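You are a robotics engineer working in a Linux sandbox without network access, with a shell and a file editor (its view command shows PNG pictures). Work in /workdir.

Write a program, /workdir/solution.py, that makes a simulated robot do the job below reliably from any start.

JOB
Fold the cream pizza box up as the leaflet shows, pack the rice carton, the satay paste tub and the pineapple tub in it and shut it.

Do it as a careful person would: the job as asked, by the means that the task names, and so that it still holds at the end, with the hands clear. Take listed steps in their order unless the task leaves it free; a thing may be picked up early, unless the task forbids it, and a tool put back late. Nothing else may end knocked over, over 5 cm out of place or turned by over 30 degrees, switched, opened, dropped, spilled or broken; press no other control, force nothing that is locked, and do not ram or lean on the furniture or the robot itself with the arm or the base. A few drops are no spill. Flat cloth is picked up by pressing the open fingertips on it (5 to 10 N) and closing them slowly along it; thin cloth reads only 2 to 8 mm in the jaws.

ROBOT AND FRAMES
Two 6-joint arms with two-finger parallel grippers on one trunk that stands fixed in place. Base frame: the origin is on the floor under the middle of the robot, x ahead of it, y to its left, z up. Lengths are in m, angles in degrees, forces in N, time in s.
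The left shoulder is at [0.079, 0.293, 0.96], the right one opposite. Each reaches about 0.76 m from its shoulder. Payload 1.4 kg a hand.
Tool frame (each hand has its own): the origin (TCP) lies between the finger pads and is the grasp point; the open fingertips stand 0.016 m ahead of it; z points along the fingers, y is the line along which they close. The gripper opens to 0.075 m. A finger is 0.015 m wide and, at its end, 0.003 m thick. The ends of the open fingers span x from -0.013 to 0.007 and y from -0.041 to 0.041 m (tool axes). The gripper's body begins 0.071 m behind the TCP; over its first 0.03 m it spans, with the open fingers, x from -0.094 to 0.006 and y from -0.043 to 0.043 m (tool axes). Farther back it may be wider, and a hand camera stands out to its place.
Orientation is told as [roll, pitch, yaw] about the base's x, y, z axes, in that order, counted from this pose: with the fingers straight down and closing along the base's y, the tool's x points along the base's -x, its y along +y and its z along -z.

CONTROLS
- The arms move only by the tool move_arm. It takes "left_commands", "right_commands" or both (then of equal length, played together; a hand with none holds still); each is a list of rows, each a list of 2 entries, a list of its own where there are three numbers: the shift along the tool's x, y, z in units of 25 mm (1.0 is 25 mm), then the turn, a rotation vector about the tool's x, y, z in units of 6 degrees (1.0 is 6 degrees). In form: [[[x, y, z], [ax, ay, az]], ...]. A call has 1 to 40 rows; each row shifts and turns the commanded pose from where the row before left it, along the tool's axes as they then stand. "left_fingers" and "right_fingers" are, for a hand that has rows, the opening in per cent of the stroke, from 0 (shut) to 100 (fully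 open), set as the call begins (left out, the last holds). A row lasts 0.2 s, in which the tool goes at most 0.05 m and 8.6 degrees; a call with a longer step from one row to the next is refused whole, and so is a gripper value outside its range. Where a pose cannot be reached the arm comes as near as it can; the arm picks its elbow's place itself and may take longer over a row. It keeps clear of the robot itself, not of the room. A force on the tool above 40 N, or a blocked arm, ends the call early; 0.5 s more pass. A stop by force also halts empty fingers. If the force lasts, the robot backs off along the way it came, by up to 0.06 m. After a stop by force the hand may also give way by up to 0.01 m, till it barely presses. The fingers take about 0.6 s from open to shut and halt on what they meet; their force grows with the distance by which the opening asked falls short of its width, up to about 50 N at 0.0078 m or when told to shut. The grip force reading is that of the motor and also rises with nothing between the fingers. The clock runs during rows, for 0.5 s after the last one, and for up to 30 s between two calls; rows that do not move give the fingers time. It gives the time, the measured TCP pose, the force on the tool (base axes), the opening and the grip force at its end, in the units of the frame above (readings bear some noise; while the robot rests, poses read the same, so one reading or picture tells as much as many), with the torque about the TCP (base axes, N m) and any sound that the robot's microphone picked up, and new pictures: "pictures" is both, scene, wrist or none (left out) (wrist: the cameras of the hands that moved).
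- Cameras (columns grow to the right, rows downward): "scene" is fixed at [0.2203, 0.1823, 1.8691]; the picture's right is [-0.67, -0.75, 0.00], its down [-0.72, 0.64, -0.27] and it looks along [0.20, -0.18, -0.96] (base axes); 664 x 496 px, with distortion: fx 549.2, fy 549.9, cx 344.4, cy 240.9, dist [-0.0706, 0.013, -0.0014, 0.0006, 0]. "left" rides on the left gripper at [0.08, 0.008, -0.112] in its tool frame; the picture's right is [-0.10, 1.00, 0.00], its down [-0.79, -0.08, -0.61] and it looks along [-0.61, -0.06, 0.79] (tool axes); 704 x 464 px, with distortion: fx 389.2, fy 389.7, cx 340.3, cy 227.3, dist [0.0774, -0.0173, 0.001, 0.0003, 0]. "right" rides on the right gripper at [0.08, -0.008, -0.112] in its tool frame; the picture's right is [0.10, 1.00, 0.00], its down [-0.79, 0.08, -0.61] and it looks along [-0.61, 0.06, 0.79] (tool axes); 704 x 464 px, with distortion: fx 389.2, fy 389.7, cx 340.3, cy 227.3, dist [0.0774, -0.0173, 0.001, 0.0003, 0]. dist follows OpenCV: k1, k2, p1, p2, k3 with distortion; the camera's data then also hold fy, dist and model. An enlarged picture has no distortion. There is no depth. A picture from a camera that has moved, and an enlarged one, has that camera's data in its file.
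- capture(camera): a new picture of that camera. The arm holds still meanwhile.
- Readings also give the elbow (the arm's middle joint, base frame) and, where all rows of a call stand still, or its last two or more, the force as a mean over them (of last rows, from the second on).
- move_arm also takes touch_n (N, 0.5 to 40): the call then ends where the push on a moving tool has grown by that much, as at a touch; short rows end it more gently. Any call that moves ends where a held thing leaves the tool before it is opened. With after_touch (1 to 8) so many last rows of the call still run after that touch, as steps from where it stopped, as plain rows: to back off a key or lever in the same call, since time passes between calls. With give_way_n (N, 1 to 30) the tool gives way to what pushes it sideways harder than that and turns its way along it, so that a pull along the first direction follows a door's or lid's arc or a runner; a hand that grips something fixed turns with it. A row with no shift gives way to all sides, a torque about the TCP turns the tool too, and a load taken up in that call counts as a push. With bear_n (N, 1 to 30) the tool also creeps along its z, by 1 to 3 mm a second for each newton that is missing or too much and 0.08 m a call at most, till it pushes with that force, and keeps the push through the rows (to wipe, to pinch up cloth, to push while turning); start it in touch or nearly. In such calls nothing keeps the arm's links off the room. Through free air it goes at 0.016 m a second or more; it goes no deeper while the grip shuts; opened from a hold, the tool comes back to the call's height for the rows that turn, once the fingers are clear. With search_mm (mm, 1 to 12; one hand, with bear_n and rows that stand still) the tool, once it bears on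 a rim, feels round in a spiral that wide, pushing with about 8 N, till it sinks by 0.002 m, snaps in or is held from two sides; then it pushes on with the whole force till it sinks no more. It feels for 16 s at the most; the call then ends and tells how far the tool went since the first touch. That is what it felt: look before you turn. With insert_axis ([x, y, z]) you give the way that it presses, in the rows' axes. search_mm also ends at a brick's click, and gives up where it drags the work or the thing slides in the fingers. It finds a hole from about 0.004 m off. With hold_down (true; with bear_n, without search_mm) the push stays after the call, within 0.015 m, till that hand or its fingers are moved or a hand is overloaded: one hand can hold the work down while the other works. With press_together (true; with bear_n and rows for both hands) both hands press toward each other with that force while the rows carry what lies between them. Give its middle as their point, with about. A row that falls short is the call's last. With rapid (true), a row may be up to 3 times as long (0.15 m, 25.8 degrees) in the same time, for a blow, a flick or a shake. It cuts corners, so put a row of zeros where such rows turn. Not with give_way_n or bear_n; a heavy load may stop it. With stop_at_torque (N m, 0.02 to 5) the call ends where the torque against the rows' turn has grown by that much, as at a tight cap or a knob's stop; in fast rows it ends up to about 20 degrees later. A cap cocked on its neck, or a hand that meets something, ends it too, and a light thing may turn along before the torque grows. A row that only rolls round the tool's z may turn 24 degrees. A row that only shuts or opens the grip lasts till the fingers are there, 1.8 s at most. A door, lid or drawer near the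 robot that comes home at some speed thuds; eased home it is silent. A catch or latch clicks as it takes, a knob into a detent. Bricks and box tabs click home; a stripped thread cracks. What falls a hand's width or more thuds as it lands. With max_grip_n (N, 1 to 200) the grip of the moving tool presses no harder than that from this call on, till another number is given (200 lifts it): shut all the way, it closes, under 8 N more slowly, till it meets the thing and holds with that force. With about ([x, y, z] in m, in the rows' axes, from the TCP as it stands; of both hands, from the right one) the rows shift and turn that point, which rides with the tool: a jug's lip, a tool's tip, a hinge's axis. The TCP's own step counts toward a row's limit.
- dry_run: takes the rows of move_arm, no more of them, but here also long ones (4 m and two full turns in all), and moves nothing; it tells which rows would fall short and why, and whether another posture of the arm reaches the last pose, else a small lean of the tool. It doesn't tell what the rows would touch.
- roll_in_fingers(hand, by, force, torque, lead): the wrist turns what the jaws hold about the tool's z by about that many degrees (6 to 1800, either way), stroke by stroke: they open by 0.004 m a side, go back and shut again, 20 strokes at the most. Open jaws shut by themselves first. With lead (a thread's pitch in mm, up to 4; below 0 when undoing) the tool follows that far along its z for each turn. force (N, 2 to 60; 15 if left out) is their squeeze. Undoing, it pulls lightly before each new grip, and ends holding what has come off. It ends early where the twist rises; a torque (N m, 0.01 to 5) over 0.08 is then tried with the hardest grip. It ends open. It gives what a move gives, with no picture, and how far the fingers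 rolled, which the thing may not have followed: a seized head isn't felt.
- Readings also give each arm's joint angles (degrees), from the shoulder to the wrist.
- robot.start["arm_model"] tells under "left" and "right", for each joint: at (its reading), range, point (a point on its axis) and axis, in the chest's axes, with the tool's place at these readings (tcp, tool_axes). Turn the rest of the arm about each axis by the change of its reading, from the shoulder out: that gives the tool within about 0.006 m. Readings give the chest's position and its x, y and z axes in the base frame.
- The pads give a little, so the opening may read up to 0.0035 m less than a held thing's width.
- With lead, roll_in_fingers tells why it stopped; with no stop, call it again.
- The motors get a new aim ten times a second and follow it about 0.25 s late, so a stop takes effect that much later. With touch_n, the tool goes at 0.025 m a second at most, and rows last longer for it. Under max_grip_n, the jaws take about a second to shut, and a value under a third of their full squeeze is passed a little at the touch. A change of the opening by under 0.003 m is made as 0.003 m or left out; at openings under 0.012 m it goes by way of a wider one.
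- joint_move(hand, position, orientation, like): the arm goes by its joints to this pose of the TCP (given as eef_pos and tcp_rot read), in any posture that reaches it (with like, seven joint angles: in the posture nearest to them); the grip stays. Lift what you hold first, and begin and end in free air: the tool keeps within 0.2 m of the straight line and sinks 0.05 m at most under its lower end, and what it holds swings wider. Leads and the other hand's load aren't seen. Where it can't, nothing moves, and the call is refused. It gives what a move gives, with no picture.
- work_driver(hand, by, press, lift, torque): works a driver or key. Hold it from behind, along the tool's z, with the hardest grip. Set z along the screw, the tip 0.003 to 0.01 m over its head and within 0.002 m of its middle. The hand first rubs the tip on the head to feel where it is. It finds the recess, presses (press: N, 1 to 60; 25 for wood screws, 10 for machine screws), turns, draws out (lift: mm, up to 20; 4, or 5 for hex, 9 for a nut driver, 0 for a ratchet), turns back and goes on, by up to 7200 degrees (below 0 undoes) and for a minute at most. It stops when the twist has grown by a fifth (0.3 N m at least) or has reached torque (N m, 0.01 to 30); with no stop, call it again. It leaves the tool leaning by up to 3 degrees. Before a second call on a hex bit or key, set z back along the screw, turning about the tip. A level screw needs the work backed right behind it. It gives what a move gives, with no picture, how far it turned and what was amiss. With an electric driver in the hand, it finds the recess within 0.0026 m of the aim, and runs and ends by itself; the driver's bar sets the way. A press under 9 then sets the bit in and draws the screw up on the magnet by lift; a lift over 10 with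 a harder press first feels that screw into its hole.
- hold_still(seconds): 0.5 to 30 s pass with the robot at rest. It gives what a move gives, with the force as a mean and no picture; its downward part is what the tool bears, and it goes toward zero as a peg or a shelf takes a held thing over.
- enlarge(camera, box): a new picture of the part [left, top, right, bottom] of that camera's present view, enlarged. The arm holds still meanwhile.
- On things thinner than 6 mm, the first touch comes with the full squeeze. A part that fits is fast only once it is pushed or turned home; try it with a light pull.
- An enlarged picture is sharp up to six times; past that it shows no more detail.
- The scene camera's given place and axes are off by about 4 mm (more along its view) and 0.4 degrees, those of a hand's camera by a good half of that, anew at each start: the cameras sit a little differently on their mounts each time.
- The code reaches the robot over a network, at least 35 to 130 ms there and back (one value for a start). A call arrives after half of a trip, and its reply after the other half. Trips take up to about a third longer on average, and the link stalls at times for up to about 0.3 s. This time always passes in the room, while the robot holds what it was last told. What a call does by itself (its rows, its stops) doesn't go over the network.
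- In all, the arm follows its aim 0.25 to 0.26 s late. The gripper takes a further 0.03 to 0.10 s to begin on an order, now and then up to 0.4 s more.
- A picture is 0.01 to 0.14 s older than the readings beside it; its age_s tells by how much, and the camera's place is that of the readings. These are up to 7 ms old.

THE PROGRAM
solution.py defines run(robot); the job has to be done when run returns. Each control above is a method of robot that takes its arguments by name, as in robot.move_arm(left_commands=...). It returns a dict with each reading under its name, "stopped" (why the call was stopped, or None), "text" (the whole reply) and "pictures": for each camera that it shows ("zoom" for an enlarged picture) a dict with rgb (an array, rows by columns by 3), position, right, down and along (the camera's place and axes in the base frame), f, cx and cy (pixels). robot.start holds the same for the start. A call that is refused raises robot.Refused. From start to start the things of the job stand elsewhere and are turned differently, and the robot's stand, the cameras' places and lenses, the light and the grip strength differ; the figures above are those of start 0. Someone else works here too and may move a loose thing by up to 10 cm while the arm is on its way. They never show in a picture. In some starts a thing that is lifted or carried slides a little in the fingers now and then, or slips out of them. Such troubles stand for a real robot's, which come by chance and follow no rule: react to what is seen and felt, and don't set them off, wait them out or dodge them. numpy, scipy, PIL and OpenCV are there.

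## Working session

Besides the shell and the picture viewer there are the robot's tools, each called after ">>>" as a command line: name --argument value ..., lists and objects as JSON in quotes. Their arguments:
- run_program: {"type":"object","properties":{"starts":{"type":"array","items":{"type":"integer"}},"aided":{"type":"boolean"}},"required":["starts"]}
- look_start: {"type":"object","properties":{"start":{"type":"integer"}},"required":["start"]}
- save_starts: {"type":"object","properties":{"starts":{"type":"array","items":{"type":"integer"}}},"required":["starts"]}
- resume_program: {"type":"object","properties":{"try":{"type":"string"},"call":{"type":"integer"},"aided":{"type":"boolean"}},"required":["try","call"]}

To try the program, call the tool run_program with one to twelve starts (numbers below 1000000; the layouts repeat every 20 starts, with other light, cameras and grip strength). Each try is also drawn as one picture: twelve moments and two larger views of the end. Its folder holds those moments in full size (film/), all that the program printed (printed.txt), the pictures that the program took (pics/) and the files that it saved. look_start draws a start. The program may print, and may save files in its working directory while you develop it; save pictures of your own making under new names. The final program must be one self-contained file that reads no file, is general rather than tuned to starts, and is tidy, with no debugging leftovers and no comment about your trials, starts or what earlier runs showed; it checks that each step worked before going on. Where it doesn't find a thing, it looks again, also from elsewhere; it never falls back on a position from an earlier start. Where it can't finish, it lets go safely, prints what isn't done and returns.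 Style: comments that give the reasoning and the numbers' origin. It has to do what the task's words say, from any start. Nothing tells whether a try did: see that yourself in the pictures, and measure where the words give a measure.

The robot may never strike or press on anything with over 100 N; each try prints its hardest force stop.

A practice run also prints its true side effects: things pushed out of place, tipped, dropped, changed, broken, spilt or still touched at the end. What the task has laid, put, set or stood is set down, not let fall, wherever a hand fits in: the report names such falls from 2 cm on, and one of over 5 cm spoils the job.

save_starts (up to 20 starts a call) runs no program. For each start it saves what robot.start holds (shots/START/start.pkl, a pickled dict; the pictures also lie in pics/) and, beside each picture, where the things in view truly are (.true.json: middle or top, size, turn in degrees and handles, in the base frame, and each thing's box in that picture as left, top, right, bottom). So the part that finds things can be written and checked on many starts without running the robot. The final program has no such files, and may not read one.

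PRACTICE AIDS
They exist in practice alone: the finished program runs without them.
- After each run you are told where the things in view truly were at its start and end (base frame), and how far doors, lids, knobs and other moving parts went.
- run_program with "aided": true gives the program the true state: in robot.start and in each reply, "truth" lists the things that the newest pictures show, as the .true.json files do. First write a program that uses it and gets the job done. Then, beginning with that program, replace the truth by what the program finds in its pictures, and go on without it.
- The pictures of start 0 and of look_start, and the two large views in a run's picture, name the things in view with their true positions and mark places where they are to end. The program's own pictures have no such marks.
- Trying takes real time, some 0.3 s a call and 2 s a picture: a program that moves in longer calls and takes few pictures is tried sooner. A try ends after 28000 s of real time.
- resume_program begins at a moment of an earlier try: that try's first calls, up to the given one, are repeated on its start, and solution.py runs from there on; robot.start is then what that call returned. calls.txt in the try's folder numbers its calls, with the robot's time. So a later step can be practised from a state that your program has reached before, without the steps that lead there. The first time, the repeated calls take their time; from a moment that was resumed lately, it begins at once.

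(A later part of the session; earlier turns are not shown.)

```bash
cd /workdir; ls; ls dev; wc -l dev/*.py; cat dev/mk dev/lg dev/call
```

```text
__pycache__
dev
pics
runs
shots
solution.py
start0
v
L.py
arm.py
base.py
call
caps.pkl
caps.py
chk.py
dump.py
e1.py
e10.py
e11.py
e12.py
e13.py
e14.py
e15.py
e16.py
e17.py
e18.py
e19.py
e2.py
e20.py
e21.py
e22.py
e3.py
e4.py
e5.py
e6.py
e7.py
e8.py
e9.py
exe.py
kin.py
lg
mk
model.py
mont.py
plan.py
pnp.py
rect.py
rect2.py
top.py
vk.py
    3 dev/L.py
   61 dev/arm.py
  101 dev/base.py
   10 dev/caps.py
   55 dev/chk.py
    7 dev/dump.py
   15 dev/e1.py
   15 dev/e10.py
   20 dev/e11.py
   17 dev/e12.py
   30 dev/e13.py
   23 dev/e14.py
   12 dev/e15.py
   23 dev/e16.py
   32 dev/e17.py
   32 dev/e18.py
    3 dev/e19.py
   28 dev/e2.py
    6 dev/e20.py
    4 dev/e21.py
    5 dev/e22.py
   36 dev/e3.py
   19 dev/e4.py
   19 dev/e5.py
   21 dev/e6.py
   18 dev/e7.py
   27 dev/e8.py
   17 dev/e9.py
   69 dev/exe.py
   42 dev/kin.py
   52 dev/model.py
   11 dev/mont.py
  114 dev/plan.py
   49 dev/pnp.py
   21 dev/rect.py
   21 dev/rect2.py
   12 dev/top.py
   86 dev/vk.py
 1136 total
#!/bin/bash
cd /workdir; cat dev/base.py dev/kin.py dev/vk.py dev/model.py dev/pnp.py dev/arm.py dev/plan.py dev/exe.py dev/$1.py > solution.py; python3 -m py_compile solution.py
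#!/bin/bash
d=$(ls -d /workdir/runs/* | tail -1); [ -n "$1" ] && d=$(ls -d /workdir/runs/$1* | head -1); cut -c1-200 $d/log.txt; tail -5 $d/printed.txt | cut -c1-300
#!/bin/bash
# call NNN time -> call number
grep -m1 " $2 s" /workdir/runs/$1*/calls.txt
```

```bash
cd /workdir/dev; cat base.py kin.py vk.py
```

```text
import numpy as np, cv2, pickle
from scipy.spatial.transform import Rotation as Rot
np.set_printoptions(precision=4,suppress=True,linewidth=200)
R0=np.diag([-1.,1,-1])
def rpy(r,p,y): return Rot.from_euler('xyz',[r,p,y],degrees=True).as_matrix()@R0
def to_rpy(R): return Rot.from_matrix(R@R0).as_euler('xyz',degrees=True)
def rv(axis,deg): 
    a=np.array(axis,float); return Rot.from_rotvec(a/np.linalg.norm(a)*np.radians(deg)).as_matrix()
def ang(A,B): return np.degrees(Rot.from_matrix(A.T@B).magnitude())
A=np.array
import builtins
def print(*a):
    with open('log.txt','a') as f: builtins.print(*a,file=f)
class Bot:
    def __init__(s,robot,cmd=None):
        s.r=robot; s.last=robot.start; s.n=0; s.T={}
        s.cmd=cmd or {h:s.pose(h) for h in ('left','right')}
        s.note(robot.start)
    def note(s,r):
        t=r.get('truth')
        if t:
            if isinstance(t,dict): t=t['things']
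            s.new=[]
            for x in t:
                n=x['name'].replace('cream pizza ','');n=n.replace('box ','') if n!='box' else n
                s.T[n]=x; s.new.append(n)
    def extra(s):
        for l in s.last['text'].split('\n'):
            if not l.startswith(('t:','left_','right_','chest','left joints allow','right joints allow')): print('   >>',l)
    def pose(s,h): return A(s.last[h+'_eef_pos']),rpy(*s.last[h+'_tcp_rot'])
    def rows(s,h,way):
        p,R=s.cmd[h]; out=[]
        for q,Q in way:
            out.append([list(R.T@(q-p)/0.025),list(np.degrees(Rot.from_matrix(R.T@Q).as_rotvec())/6)]); p,R=q,Q
        return out
    def line(s,a,b,step=0.03,dang=7,n=None):
        (p,R),(q,Q)=a,b
        n=n or max(1,int(np.ceil(max(np.linalg.norm(q-p)/step,ang(R,Q)/dang))))
        w=Rot.from_matrix(R.T@Q).as_rotvec()
        return [(p+(q-p)*k/n,R@Rot.from_rotvec(w*k/n).as_matrix()) for k in range(1,n+1)]
    def play(s,ways,fingers={},**kw):
        if len(ways)==1:
            for h,w in ways.items(): ways={h:[x for a,c in zip([s.cmd[h]]+w,w) for x in s.line(a,c,0.048,8.3)]}
        n=max(len(w) for w in ways.values())
        ways={h:w+[w[-1]]*(n-len(w)) for h,w in ways.items()}
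        for i in range(0,n,40):
            a={h+'_commands':s.rows(h,w[i:i+40]) for h,w in ways.items()}
            for h,f in fingers.items(): a[h+'_fingers']=f
            k=dict(kw)
            if i+40<n: k.pop('pictures',None)
            s.last=s.r.move_arm(**a,**k); s.note(s.last); s.extra()
            for h,w in ways.items(): s.cmd[h]=w[i:i+40][-1]
            with open('data.pkl','ab') as fo: pickle.dump((dict(s.cmd),{k:v for k,v in s.last.items() if k not in ('pictures','truth','text')}),fo)
            if s.last['stopped']:
                print('STOP',s.last['stopped'])
                for h in ways: s.cmd[h]=s.pose(h)
                break
        return s.last
    def go(s,h,p,R=None,f=None,step=0.03,**kw):
        R=s.cmd[h][1] if R is None else R
        return s.play({h:s.line(s.cmd[h],(A(p,float),R),step)},{} if f is None else {h:f},**kw)
    def show(s,h,tag=''):
        p,R=s.pose(h); c,C=s.cmd[h]
        print(tag,h,'t',s.last['t'],'pos',p,'err mm',np.round((p-c)*1000,1),'rot',np.round(np.degrees(Rot.from_matrix(R@C.T).as_rotvec()),1),'F',s.last[h+'_ft_force'],'gap',s.last[h+'_finger_gap'])
    def save(s,name,pic):
        cv2.imwrite(name+'.png',pic['rgb'][...,::-1]); pickle.dump(pic,open(name+'.pkl','wb'))
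    def snap(s,cam,name=None):
        r=s.r.capture(camera=cam); s.note(r); pic=r['pictures'][cam]
        if name: s.save(name,pic)
        return pic
    def zoom(s,P,rad,name=None,cam='scene'):
        c=s.r.start['pictures'][cam] if cam=='scene' and 'scene' in s.r.start['pictures'] else s.snap(cam)
        uv=project(c,A([P],float))[0]; d=np.linalg.norm(A(P)-c['position']); w=rad*c['f']/d; H,W=c['rgb'].shape[:2]
        b=[max(0,uv[0]-w*W/H),max(0,uv[1]-w),min(W,uv[0]+w*W/H),min(H,uv[1]+w)]
        r=s.r.enlarge(camera=cam,box=[int(x) for x in b]); s.note(r); pic=r['pictures']['zoom']
        if name: s.save(name,pic)
        return pic
    def crop(s,cam,box,name):
        r=s.r.enlarge(camera=cam,box=box); s.note(r); s.save(name,r['pictures']['zoom'])
    def angles(s,tag=''):
        b=s.T['box']
        print(tag,'box',b['centre'],b['yaw'],b['tilt'],' '.join(f"{''.join(w[0] for w in k.split()).upper()}={v['now']:.0f}" for k,v in s.T.items() if 'now' in v and k in s.new and abs(v['now'])>0.6),'| unseen',','.join(''.join(w[0] for w in k.split()).upper() for k,v in s.T.items() if ('now' in v or k=='box') and k not in s.new))
def project(c,P):
    X=(P-c['position'])@A([c['right'],c['down'],c['along']]).T
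    x,y=X[...,0]/X[...,2],X[...,1]/X[...,2]
    if 'dist' in c:
        k1,k2,p1,p2,k3=c['dist']; r=x*x+y*y; g=1+k1*r+k2*r*r+k3*r**3
        x,y=x*g+2*p1*x*y+p2*(r+2*x*x),y*g+p1*(r+2*y*y)+2*p2*x*y
    return np.stack([c['f']*x+c['cx'],c.get('fy',c['f'])*y+c['cy']],-1)
def unit(v): v=A(v,float); return v/np.linalg.norm(v)
def tool(z,xh):
    z=unit(z); x=unit(A(xh,float)-z*(z@A(xh,float))); return np.stack([x,np.cross(z,x),z],1)
UP=A([0,0,1.])
class Frame:
    def __init__(s,c,yaw):
        s.c=A([c[0],c[1],0.74]); s.R=rv(UP,yaw); s.ex,s.ey=s.R[:,0],s.R[:,1]; s.yaw=yaw
    def P(s,x,y,z=0): return s.c+s.R@A([x,y,z])/1000
    def inv(s,p): return np.round(s.R.T@(p-s.c)*1000,1)
def sind(a): return np.sin(np.radians(a))
def cosd(a): return np.cos(np.radians(a))
def at(P,R,tip): return P-R@A(tip)
def fk_model(m,q):
    """Frames by the start's arm model; returns TCP, R (base frame, chest at z .96)."""
    R=np.eye(3); t=np.zeros(3)
    for i in range(7):
        ax=A(m['axis'][i])
        if not ax.any(): continue
        Q=rv(ax,q[i]-m['at'][i]); p=A(m['point'][i])
        t=t+R@(p-Q@p); R=R@Q
    return R@A(m['tcp'])+t+A([0,0,.96]),R@A(m['tool_axes']).T
L1,L2,L3,L4,OFF=0.264,0.2522,0.074,0.1665,0.0437
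def ik(h,p,R):
    """joint angles (6) as the robot reads them, margin (deg, m), and link points"""
    sg=1 if h=='left' else -1
    B=A([0.06,0.3*sg,0.96]); W=p-OFF*R[:,0]-L4*R[:,2]
    az=np.arctan2(W[1]-B[1],W[0]-B[0]); r=A([np.cos(az),np.sin(az),0]); n=A([-r[1],r[0],0]); z=R[:,2]
    side=np.arcsin(np.clip(z@n,-1,1)); pit=np.arctan2(z@r,-z[2])   # pit: 0 down, + outward
    u=np.sin(pit)*r+A([0,0,-np.cos(pit)]); a5=np.cos(pit)*r+A([0,0,np.sin(pit)])
    J4=W-L3*u; S=B+0.02*r; d=J4-S; dr,dz=d@r,d[2]; D=np.hypot(dr,dz)
    reach=L1+L2-D; Dc=min(D,L1+L2-1e-6)
    al=np.arccos(np.clip((L1*L1+Dc*Dc-L2*L2)/(2*L1*Dc),-1,1)); q2=np.pi/2-np.arctan2(dz,dr)-al
    E=S+L1*(np.sin(q2)*r+A([0,0,np.cos(q2)])); f=J4-E; fa=np.arctan2(f@r,f[2])
    q3=np.degrees(fa-q2)+13.76; q4=180-np.degrees(pit)-np.degrees(q2)-q3
    q6=np.degrees(np.arctan2(np.cross(-a5,R[:,0])@(-z),-a5@R[:,0]))
    q=A([-sg*np.degrees(az),np.degrees(q2),q3,q4,90+sg*np.degrees(side),sg*q6])
    lo=A([-148,-88,2,-88,2,-118]); hi=A([173,118,175,88,178,118])
    return q,min((q-lo).min(),(hi-q).min()),reach,(S,E,J4,W)
def fk(h,q):
    """TCP pose and Jacobian (about the TCP) for six joint readings."""
    sg=1 if h=='left' else -1
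    B=A([0.06,0.3*sg,0.96]); az=-sg*q[0]; r=A([cosd(az),sind(az),0]); n=A([-r[1],r[0],0])
    S=B+0.02*r; E=S+L1*(sind(q[1])*r+cosd(q[1])*UP); fa=q[1]+q[2]-13.76
    J4=E+L2*(sind(fa)*r+cosd(fa)*UP); pit=180-q[1]-q[2]-q[3]
    u=sind(pit)*r-cosd(pit)*UP; a5=cosd(pit)*r+sind(pit)*UP; W=J4+L3*u
    side=sg*(q[4]-90); z=cosd(side)*u+sind(side)*n
    x=rv(-z,sg*q[5])@(-a5); R=np.stack([x,np.cross(z,x),z],1); p=W+OFF*x+L4*z
    J=A([np.r_[np.cross(a,p-o),a] for a,o in ((-sg*UP,B),(n,S),(n,E),(n,J4),(sg*a5,W),(-sg*z,W))]).T
    return p,R,J
KQ=A([80,80,80,10,10,10.])
def pushing(h,p,R,f,at=(0,0,0)):
    """command that makes the tool, resting at (p,R), push with f at the tool point at"""
    q=ik(h,p,R)[0]; J=fk(h,q)[2]
    return fk(h,q+np.degrees(J.T@np.r_[f,np.cross(R@A(at),f)]/KQ))[:2]
# vectorised kinematics, clearance
def dot(a,b): return (a*b).sum(-1)
def col(a): return A(a)[...,None]
def mv(R,v): return np.einsum('...ij,...j->...i',R,A(v,float))
SG={'left':1,'right':-1}; OTHER={'left':'right','right':'left'}
QLO,QHI=A([-148,-88,2,-88,2,-118]),A([173,118,175,88,178,118])
def vik(h,p,R):
    sg=SG[h]; B=A([0.06,0.3*sg,0.96]); x,z=R[...,0],R[...,2]; W=p-OFF*x-L4*z
    az=np.arctan2(W[...,1]-B[1],W[...,0]-B[0]); r=np.stack([np.cos(az),np.sin(az),0*az],-1); n=np.cross(UP,r)
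    side=np.arcsin(np.clip(dot(z,n),-1,1)); pit=np.arctan2(dot(z,r),-z[...,2])
    u=col(np.sin(pit))*r-col(np.cos(pit))*UP; a5=col(np.cos(pit))*r+col(np.sin(pit))*UP
    d=W-L3*u-B-0.02*r; dr,dz=dot(d,r),d[...,2]; D=np.hypot(dr,dz); reach=L1+L2-D; D=np.minimum(D,L1+L2-1e-6)
    al=np.arccos(np.clip((L1*L1+D*D-L2*L2)/(2*L1*D),-1,1)); q2=np.pi/2-np.arctan2(dz,dr)-al
    fa=np.arctan2(dr-L1*np.sin(q2),dz-L1*np.cos(q2))%(2*np.pi); q3=fa-q2+np.radians(13.76)
    q6=np.arctan2(dot(np.cross(a5,x),z),-dot(a5,x))
    q=np.degrees(np.stack([-sg*az,q2,q3,np.pi-pit-q2-q3,np.pi/2+sg*side,sg*q6],-1))
    return q,np.minimum(np.minimum(q-QLO,QHI-q).min(-1),reach*400)
def vfk(h,q):
    """link frames [(origin, axes)] x4 and the Jacobian"""
    sg=SG[h]; B=A([0.06,0.3*sg,0.96]); q=A(q,float); az=-sg*q[...,0]; r=np.stack([cosd(az),sind(az),0*az],-1); n=np.cross(UP,r)
    way=lambda a:col(sind(a))*r+col(cosd(a))*UP
    S=B+0.02*r; E=S+L1*way(q[...,1]); f=way(q[...,1]+q[...,2]-13.76); J4=E+L2*f
    u=way(q[...,1:4].sum(-1)); a5=np.cross(u,n); W=J4+L3*u
    side=sg*(q[...,4]-90); z=col(cosd(side))*u+col(sind(side))*n; t=sg*q[...,5]
    x=-col(cosd(t))*a5+col(sind(t))*np.cross(z,a5); p=W+OFF*x+L4*z
    fr=lambda x,z:np.stack([x,np.cross(z,x),z],-1)
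    J=np.stack([np.concatenate([np.cross(a,p-o),a+0*p],-1) for a,o in ((-sg*UP,B),(n,S),(n,E),(n,J4),(sg*a5,W),(-sg*z,W))],-1)
    return [(J4,fr(np.cross(n,f),f)),(W,fr(-a5,u)),(W,fr(-a5,z)),(p,fr(x,z))],J
def loaded(h,q,f,tip):
    L,J=vfk(h,q); f=A(f,float)+0*L[3][0]
    return q+np.degrees(np.einsum('...ij,...i->...j',J,np.concatenate([f,np.cross(mv(L[3][1],tip),f)],-1))/KQ)
CAPS=[(0,0,[-35,-35,-250],[-15,7,-35],35),(0,0,[0,-9,9],[-5,11,7],39),(1,0,[-5,21,-54],[-15,-9,-24],28),(1,0,[-72,0,-1],[8,0,-2],33),(2,0,[0,0,0],[0,0,60],30),
 (3,0,[-91,-46,-83],[-91,46,-83],3),(3,0,[-44,-44,-96],[-44,44,-96],3),(3,0,[-4,-45,-77],[-4,45,-77],3),(3,0,[-91,-46,-83],[-4,-45,-77],3),(3,0,[-91,46,-83],[-4,45,-77],3),(3,0,[-21,0,-134],[79,0,-118],6),(3,0,[86,0,-110],[97,0,-124],12)]
for s in (-1,1): CAPS+=[(3,s,[8,2*s,18],[-3,16*s,-48],2),(3,s,[-3,4*s,14],[-88,11*s,-48],2),(3,s,[13,29*s,-43],[-96,24*s,-53],2),(3,s,[0,3*s,14],[-96,24*s,-53],2),(3,s,[5,3*s,14],[10,27*s,-45],2)]
_CL=A([c[0] for c in CAPS]); _CS=A([c[1] for c in CAPS]); _CP=A([[c[2],c[3]] for c in CAPS])/1000.; _CR=A([c[4] for c in CAPS])/1000.
def vcaps(h,q,g):
    L,_=vfk(h,q); O=np.stack([l[0] for l in L],-2)[...,_CL,:]; Q=np.stack([l[1] for l in L],-3)[...,_CL,:,:]; P=_CP.copy(); P[:,:,1]+=(_CS*g/2)[:,None]
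    return (np.einsum('...cij,ckj->...cki',Q,P)+O[...,None,:]).astype(np.float32)
def segdist(a0,a1,b0,b1):
    d1,d2,r=a1-a0,b1-b0,a0-b0
    a,e,f,c,b=dot(d1,d1)+1e-12,dot(d2,d2)+1e-12,dot(d2,r),dot(d1,r),dot(d1,d2)
    s=np.clip((b*f-c*e)/(a*e-b*b+1e-14),0,1); t=np.clip((b*s+f)/e,0,1); s=np.clip((b*t-c)/a,0,1)
    return np.linalg.norm(r+d1*s[...,None]-d2*t[...,None],axis=-1)
def vapart(a,b):
    return (segdist(a[...,:,None,0,:],a[...,:,None,1,:],b[...,None,:,0,:],b[...,None,:,1,:])-_CR[:,None]-_CR[None]).min((-1,-2))
def hands(F,leans,towards,spins):
    g=A([(l,t,s) for l in leans for t in (towards if l else towards[:1]) for s in spins],float)
    d=lambda a:np.stack([cosd(a),sind(a),0*a],-1)@F.R.T; c=d(g[:,2])
    return g,Rot.from_rotvec(np.cross(UP,d(g[:,1]))*col(g[:,0]),degrees=True).as_matrix()@np.stack([c,np.cross(-UP,c),-UP+0*c],-1)
LOWPTS=A([(-94,y,-36) for y in (-24,24)]+[(7,y,-48) for y in (-26,26)]+[(x,y,-60) for x in (-94,6) for y in (-43,43)]+[(100,y,z) for y in (-21,21) for z in (-105,-135)])/1000
def pick_holder(h,P,N,ways,gap,F,want=.02,verbose=True,pts=None):
    """orientation for a finger that presses at P with N while the other hand goes along ways"""
    g,R=hands(F,(0,10,20,30,40,50),range(0,360,20),range(0,360,20)); p=P-mv(R,[0,0,.016]); q,m=vik(h,p,R)
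    ok=(m>6)&((p[:,2,None]+R[:,2]@LOWPTS.T).min(1)>.755)
    g,R,p,q=g[ok],R[ok],p[ok],q[ok]; qc=loaded(h,q,[0,0,-N],[0,0,.016]); off=np.linalg.norm(vfk(h,qc)[0][3][0]-p,axis=1)
    o=OTHER[h]; qs=[]
    for w in ways:
        qw,mw=vik(o,w[0],w[1]); qs.append(qw)
        if len(w)>2: qs.append(loaded(o,qw,w[2],w[3]))
    cw=vcaps(o,A(qs),gap); best=None
    for i in np.argsort(off):
        if np.minimum(qc[i]-QLO,QHI-qc[i]).min()<2 or body_gap(h,vcaps(h,A([q[i],qc[i]]),0)).min()<0: continue
        if pts is not None and hand_gap(p[i],R[i],0,pts)<.006: continue
        d=vapart(vcaps(h,A([q[i],qc[i]]),0)[:,None],cw[None]).min()
        if best is None or d>best[0]: best=d,i
        if d>want: break
    d,i=best
    if verbose: print('holder',g[i],'clear',round(d*1000),'off',round(off[i]*1000))
    return R[i]
def body_gap(h,C):
    P=C[...,3:,:,:]; r=_CR[3:,None]
    plate=np.hypot(np.maximum(P[...,0]-.163,0),np.maximum(P[...,2]-.865,0))-r
    post=np.hypot(np.maximum(np.hypot(P[...,0]-.06,abs(P[...,1])-.3)-.125,0),np.maximum(P[...,2]-1.0,0))-r
    return np.minimum(plate,post).min((-1,-2))
from scipy.spatial import ConvexHull
def _planes(v):
    e=ConvexHull(A(v,float)/1000).equations; return np.unique(e.round(6),axis=0).astype(np.float32)
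def _box(x,y,z): return [(a,b,c) for a in x for b in y for c in z]
FINGER=[(6,0,16),(-6,0,16),(6,3,16),(-6,3,16),(7,0,-52),(7,25,-52),(-94,0,-35),(-94,0,-52),(-94,20,-35),(-94,25,-52)]
_FING=_planes(FINGER); _REST=[_planes(_box((-94,6),(-43,43),(-55,-101))),_planes(_box((-76,-12),(-32,32),(-101,-200))),_planes(_box((68,102),(-22,22),(-100,-138))),_planes(_box((-20,70),(-9,9),(-114,-142)))]
def hand_gap(p,R,gap,pts,skip=None):
    """least distance of the points to the hand, for each pose"""
    X=np.einsum('...ji,...mj->...mi',R,pts-p[...,None,:]).astype(np.float32); d=lambda E,X:(X@E[:,:3].T+E[:,3]).max(-1)
    Y=X.copy(); Y[...,1]=abs(Y[...,1])-gap/2; f=d(_FING,Y)
    if skip is not None: f=np.where(np.linalg.norm(X-A(skip[0],np.float32),axis=-1)<skip[1],1,f)
    return np.min([f]+[d(E,X) for E in _REST],0).min(-1)
```

```bash
cd /workdir/dev; cat model.py pnp.py arm.py
```

```text
TH=3.0
def _sym(half): return half+[(-x,y) for x,y in half[::-1]]
def _panels():
    X,Y=A([1.,0,0]),A([0,1.,0]); P={}
    P['base']=(None,None,None,_sym([(81.5,-86.5),(81.5,86.5)]))
    P['front']=('base',(0,-86.5),-X,_sym([(83,-131.7),(83,-92),(81.5,-86.5)]))
    P['top']=('front',(0,-131.5),-X,_sym([(78.7,-138.5),(78.7,-131.5)]))
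    P['inner']=('top',(0,-138.5),-X,_sym([(28,-181.5),(30,-184.5),(60,-184.5),(62,-181.5),(75.8,-181.5),(78.7,-138.5)]))
    P['back']=('base',(0,86.5),X,_sym([(81.5,86.5),(81.5,131.7)]))
    P['lid']=('back',(0,131.5),X,_sym([(77.5,131.5),(77.5,294.6)]))
    P['flap']=('lid',(0,294.6),X,_sym([(72,294.6),(60.5,331)]))
    for s,n in ((-1,'-'),(1,'+')):
        m=lambda pts:[(s*x,y) for x,y in pts][::s]
        P['side'+n]=('base',(s*81.5,0),-s*Y,m([(81.5,-83.5),(126.3,-83.5),(126.3,83.5),(81.5,83.5)]))
        P['fear'+n]=('side'+n,(s*104,-83.3),-X,m([(84.5,-142),(115,-142),(124.7,-122),(124.7,-83.5),(84.5,-83.5)]))
        P['bear'+n]=('side'+n,(s*104,83.3),X,m([(84.5,83.5),(124.7,83.5),(124.7,115.5),(115,135.3),(84.5,135.3)]))
        P['wing'+n]=('lid',(s*77,213),-s*Y,m([(77,138),(84.5,139.3),(92,144.3),(99,152.5),(106.5,164.3),(113.7,178.7),(113.7,273),(77,286.7)]))
    return P
PANELS=_panels()
TRUE={'front':'front wall','top':'wall top','inner':'inner wall','back':'back wall','lid':'lid','flap':'lid flap','side-':'left side','side+':'right side','fear-':'left front ear','fear+':'right front ear','bear-':'left back ear','bear+':'right back ear','wing-':'left lid wing','wing+':'right lid wing'}
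def posed(angles):
    """panel -> (R,t): flat blank coordinates (mm) into the box frame"""
    T={}
    for n,(par,piv,ax,_) in PANELS.items():
        if par is None: T[n]=(np.eye(3),np.zeros(3)); continue
        R,t=T[par]; Q=rv(ax,angles.get(n,0.)); p=A([*piv,TH/2]); T[n]=(R@Q,t+R@(p-Q@p))
    return T
def _inside(poly,q):
    x,y=q[...,0],q[...,1]; c=np.zeros(x.shape,bool)
    for (x0,y0),(x1,y1) in zip(poly,poly[1:]+poly[:1]):
        if y0!=y1: c^=((y0>y)!=(y1>y))&(x<x0+(y-y0)*(x1-x0)/(y1-y0))
    return c
def outline(step=4.,clear=5.):
    """points on the blank's free edges: panel, flat xy, outward normal"""
    out=[]
    for n,(_,_,_,poly) in PANELS.items():
        for a,b in zip(poly,poly[1:]+poly[:1]):
            a,b=A(a,float),A(b,float); L=np.linalg.norm(b-a)
            if L<6: continue
            t=(b-a)/L; nn=A([t[1],-t[0]]); k=int((L-3)/step)+1
            for s in (np.arange(k)+.5)/k*(L-3)+1.5:
                q=a+t*s
                if not any(_inside(P[3],A([q+nn*d for d in (1,clear/2,clear)])).any() for P in PANELS.values()): out.append((n,q,nn))
    return [o[0] for o in out],A([o[1] for o in out]),A([o[2] for o in out])
def _grid(poly,step=8.):
    v=A(poly,float); lo,hi=v.min(0),v.max(0)
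    g=np.stack(np.meshgrid(np.arange(lo[0]+step/2,hi[0],step),np.arange(lo[1]+step/2,hi[1],step)),-1).reshape(-1,2)
    e=[a+(b-a)*t for a,b in zip(v,np.roll(v,-1,0)) for t in np.linspace(0,1,int(np.linalg.norm(b-a)/4)+1,endpoint=False)]
    q=np.r_[g[_inside(poly,g)],e]; return np.c_[q,np.full(len(q),TH/2)]
GRID={n:_grid(P[3]) for n,P in PANELS.items()}
def cloud(F,angles,names=None):
    return F.c+np.vstack([GRID[n]@Q.T+t for n,(Q,t) in posed(angles).items() if names is None or n in names])@F.R.T/1000
from scipy.optimize import least_squares
from scipy.ndimage import map_coordinates
def cam_of(pic): return A(pic['position'],float),Rot.from_matrix(A([pic['right'],pic['down'],pic['along']]).T).as_matrix()
def proj(pic,cam,P):
    c=dict(pic); c['position']=cam[0]; c['right'],c['down'],c['along']=cam[1].T
    return project(c,P)
def redness(pic):
    im=cv2.GaussianBlur(pic['rgb'].astype(np.float32),(0,0),0.8)+2
    return np.log(im[...,0]/im[...,1]),im
OUT=outline()
def fit_flat(pic,F,cam,verbose=None):
    rg,im=redness(pic); H,W=rg.shape
    g=(rg<-0.03)&(rg>-0.32)&(im[...,1]>40)&(np.log(im[...,2]/im[...,1])<-0.04)
    tab=np.median(rg[g]); card=tab+0.245
    e=im[...,0]-np.exp(tab)*im[...,1]
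    bright=np.median(im[...,1][abs(rg-card)<0.05])
    _,q,nn=OUT; P=lambda q,z:F.c+np.c_[q,z*np.ones(len(q))]@F.R.T/1000
    face=np.einsum('ij,ij->i',np.c_[nn,0*nn[:,0]]@F.R.T,cam[0]-P(q,0))>0
    X=P(q,np.where(face,1.2,TH)); X2=P(q+np.c_[-nn[:,1],nn[:,0]],np.where(face,1.2,TH)); Xo=P(q+nn,np.where(face,1.2,TH))
    piv=F.c
    def move(x): Q=Rot.from_rotvec(x[:3]).as_matrix(); return cam[0]+x[3:],Q@cam[1]
    x=np.zeros(6)
    for rng,sc in ((60,15),(40,8),(25,4),(12,2),(6,1),(4,.6),(4,.5)):
        c=move(x); u=proj(pic,c,X); t=proj(pic,c,X2)-u; n=np.c_[t[:,1],-t[:,0]]; n/=np.linalg.norm(n,axis=1)[:,None]; n*=np.sign(np.einsum('ij,ij->i',n,proj(pic,c,Xo)-u))[:,None]
        D=(X-c[0])@c[1]; ok=(D[:,2]>0.03)&(np.hypot(D[:,0],D[:,1])<1.3*D[:,2])&(u[:,0]>4)&(u[:,0]<W-5)&(u[:,1]>4)&(u[:,1]<H-5)
        s=np.arange(-rng-5,rng+5.1,.5); pts=u[ok,None]+n[ok,None]*s[None,:,None]; co=[pts[...,1],pts[...,0]]
        R_=map_coordinates(rg,co,order=1,cval=9); E=map_coordinates(e,co,order=1); G=map_coordinates(im[...,1],co,order=1)
        k=8; good=(abs(R_[:,:-2*k]-card)<0.09)&(abs(R_[:,2*k:]-tab)<0.09)&(G[:,:-2*k]>0.45*bright)&(G[:,2*k:]>0.15*bright)
        gr=(E[:,k-2:-k-2]-E[:,k+2:-k+2])*good; sm=s[k:-k]
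        j=np.argmax(gr*np.exp(-(sm/rng)**2),1); ii=np.arange(len(j)); hit=gr[ii,j]>0.03*bright
        w=np.clip(E[:,k-2:-k-2]-E[:,k+2:-k+2],0,None)**2*(abs(sm[None]-sm[j][:,None])<=1.6); d=(w*sm).sum(1)/(w.sum(1)+1e-9)
        idx=np.where(ok)[0][hit]; m=u[idx]+n[idx]*d[hit,None]
        if len(idx)<20: return None
        f=lambda x:np.r_[np.einsum('ij,ij->i',proj(pic,move(x),X[idx])-m,n[idx]),sc*x[:3]/0.05,sc*x[3:]/0.01]
        r=least_squares(f,x,loss='cauchy',f_scale=sc,x_scale=0.01); x=r.x
    res=r.fun[:-6]; cov=np.linalg.inv(r.jac.T@r.jac)*0.5**2
    if verbose:
        v=pic['rgb'][...,::-1].copy()
        for a in proj(pic,move(x),X)[ok]: cv2.circle(v,tuple(int(z) for z in a),1,(255,0,0),-1)
        for a,z in zip(m,res): cv2.circle(v,tuple(int(z) for z in a),1,(0,255,0) if abs(z)<1 else (0,0,255),-1)
        cv2.imwrite(verbose,v)
    return move(x),(abs(res)<1).sum(),len(res),np.median(abs(res)),np.sqrt(np.diag(cov)),(idx,res,m,n[idx],X[idx])
def true_frame(things):
    T={t['name'].replace('cream pizza box ',''):t for t in things}; S=[];D=[]
    C={'cream pizza box':(0,0),'left side':(-104,0),'right side':(104,0),'front wall':(0,-109),'back wall':(0,109),'lid':(0,213),'lid flap':(0,313),'inner wall':(0,-160.7),'wall top':(0,-135),'left back ear':(-104,108.8),'right back ear':(104,108.8),'left front ear':(-104,-111.8),'right front ear':(104,-111.8)}
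    for k,v in C.items():
        if k in T: S.append(v); D.append(T[k]['centre'][:2])
    S=A(S)/1000;D=A(D); s=S-S.mean(0); d=D-D.mean(0); a=np.arctan2((s[:,0]*d[:,1]-s[:,1]*d[:,0]).sum(),(s*d).sum())
    return Frame(D.mean(0)-rv(UP,np.degrees(a))[:2,:2]@S.mean(0),np.degrees(a))
CAL={14:{'left':([-0.29,-0.62,-0.09,0.74,0.5,1.82],[0,.17,-.07,1.33,.51,-.23],[4.34,-2.08,-1.1,-.08,-.03,.04]),
         'right':([0.37,0.08,-0.09,0.06,1.18,-0.71],[0,.1,-.14,.77,.63,0],[-0.02,-0.29,0.18,.04,-.29,0])},
     10:{'left':([1.49,-3.29,4.1,-2.52,1.44,-0.1],[0,.54,-.99,1.68,-.09,-.06],[-2.76,.17,1.06,.19,-.03,0]),
         'right':([.09,-1.92,1.25,-1.15,.76,4.07],[0,.24,.15,.34,.52,-.06],[-1.57,.86,.4,-.24,-.39,0])}}
class CBot(Bot):
    """Bot in true coordinates."""
    def __init__(s,robot,cal):
        super().__init__(robot); s.cal={h:[A(x,float) for x in v] for h,v in cal.items()}
        s.trim={h:np.zeros(6) for h in cal}; s.want={h:s.true(h) for h in cal}
    def dq(s,h,q):
        p,R,J=fk(h,q); G=J.T@np.r_[0,0,-10,np.cross(R@A([-.044,0,-.1]),[0,0,-10])]
        return s.cal[h][0]+s.cal[h][1]*G
    def q(s,h): return ik(h,*s.pose(h))[0]
    def true(s,h):
        q=s.q(h); return fk(h,q+s.dq(h,q))[:2]
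    def aim(s,h,p,R,f=(0,0,0),tip=(0,0,0)):
        q,m,reach,_=ik(h,p,R)
        if m<0 or reach<0: print('!! unreachable',h,q.round(0),round(reach,3))
        J=fk(h,q)[2]; f=A(f,float)
        return fk(h,q-s.dq(h,q)+s.trim[h]+np.degrees(J.T@np.r_[f,np.cross(R@A(tip,float),f)]/KQ))[:2]
    def move(s,h,way,f=None,step=0.03,hold=0,**kw):
        """way: list of (p,R[,force,tip])"""
        if isinstance(way,tuple): way=[way]
        cmds=[]; a=s.cmd[h]
        for w in way:
            c=s.aim(h,*w); cmds+=s.line(a,c,step); a=c
        s.want[h]=way[-1][:2]
        r=s.play({h:cmds+[cmds[-1]]*hold},{} if f is None else {h:f},**kw)
        if 'other arm' in r['text'] or r['stopped'] and 'touch_n' not in kw: raise SystemError('short')
        return r
    def settle(s,h,n=2,tol=0.0007,**kw):
        for k in range(n):
            p,R=s.want[h]; t,T=s.true(h)
            if np.linalg.norm(p-t)<tol and ang(R,T)<0.5: break
            s.trim[h]=np.clip(s.trim[h]+0.8*(ik(h,p,R)[0]-ik(h,t,T)[0]),-1.5,1.5); s.move(h,(p,R),**kw)
    def servo(s,h,way,tip,tol=.003,n=3,fmax=14,each=None,gain=.8,**kw):
        off=ik(h,*s.cmd[h])[0]+s.dq(h,s.q(h))-ik(h,*s.true(h))[0]
        for i,(p,R) in enumerate(w[:2] for w in way):
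            q=ik(h,p,R)[0]
            for k in range(n):
                s.play({h:s.line(s.cmd[h],fk(h,q-s.dq(h,q)+off)[:2],.02)},**kw)
                if s.last['stopped'] or 'out of reach' in s.last['text']: raise SystemError('short')
                t,T=s.true(h); e=np.linalg.norm(t+T@A(tip)-p-R@A(tip))
                new=off+gain*(q-ik(h,t,T)[0]); f=np.linalg.lstsq(fk(h,q)[2].T,KQ*np.radians(new),rcond=None)[0][:3]
                off=new*min(1,fmax/np.linalg.norm(f))
                if e<tol: break
            if each: each(i,k)
    def tips(s,h,F,tag=''):
        p,R=s.true(h); g=s.last[h+'_finger_gap']
        print(tag,h[0],'t',s.last['t'],F.inv(p+R@A([0,-g/2,.016])),F.inv(p+R@A([0,g/2,.016])) if g>.002 else '','F',(F.R.T@A(s.last[h+'_ft_force'])).round(0),*(('gap',g,s.last[h+'_grip_force']) if .001<g<.03 else ()))
def things(r): return r['truth']['things'] if isinstance(r['truth'],dict) else r['truth']
def hand(F,lean,toward,spin):
    d=F.R@A([cosd(toward),sind(toward),0]); c=F.R@A([cosd(spin),sind(spin),0])
    return rv(np.cross(UP,d),lean)@tool(-UP,c)
T0=[0,0,.016]
def hold(b,h,P,R,N,side=(0,0,0)):
    H=lambda z,n:(at(P+UP*z,R,T0),R,-UP*n+A(side)*n/N,T0)
    b.move(h,H(.06,0),0); b.move(h,H(.009,0)); b.settle(h); b.move(h,[H(0,0),H(0,5)],step=.004); b.move(h,H(0,N),step=.01)
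def rep(b,F,n,*names):
    for h,p in b.last.get('pictures',{}).items(): b.save(h[0]+n,p)
    bx=b.T['box']; print('  ##',n,' '.join(f"{k}={b.T[TRUE[k]]['now']}{'' if TRUE[k] in b.new else '?'}" for k in names),'box',F.inv(A(bx['centre'])),bx['yaw'],bx['tilt'])
```

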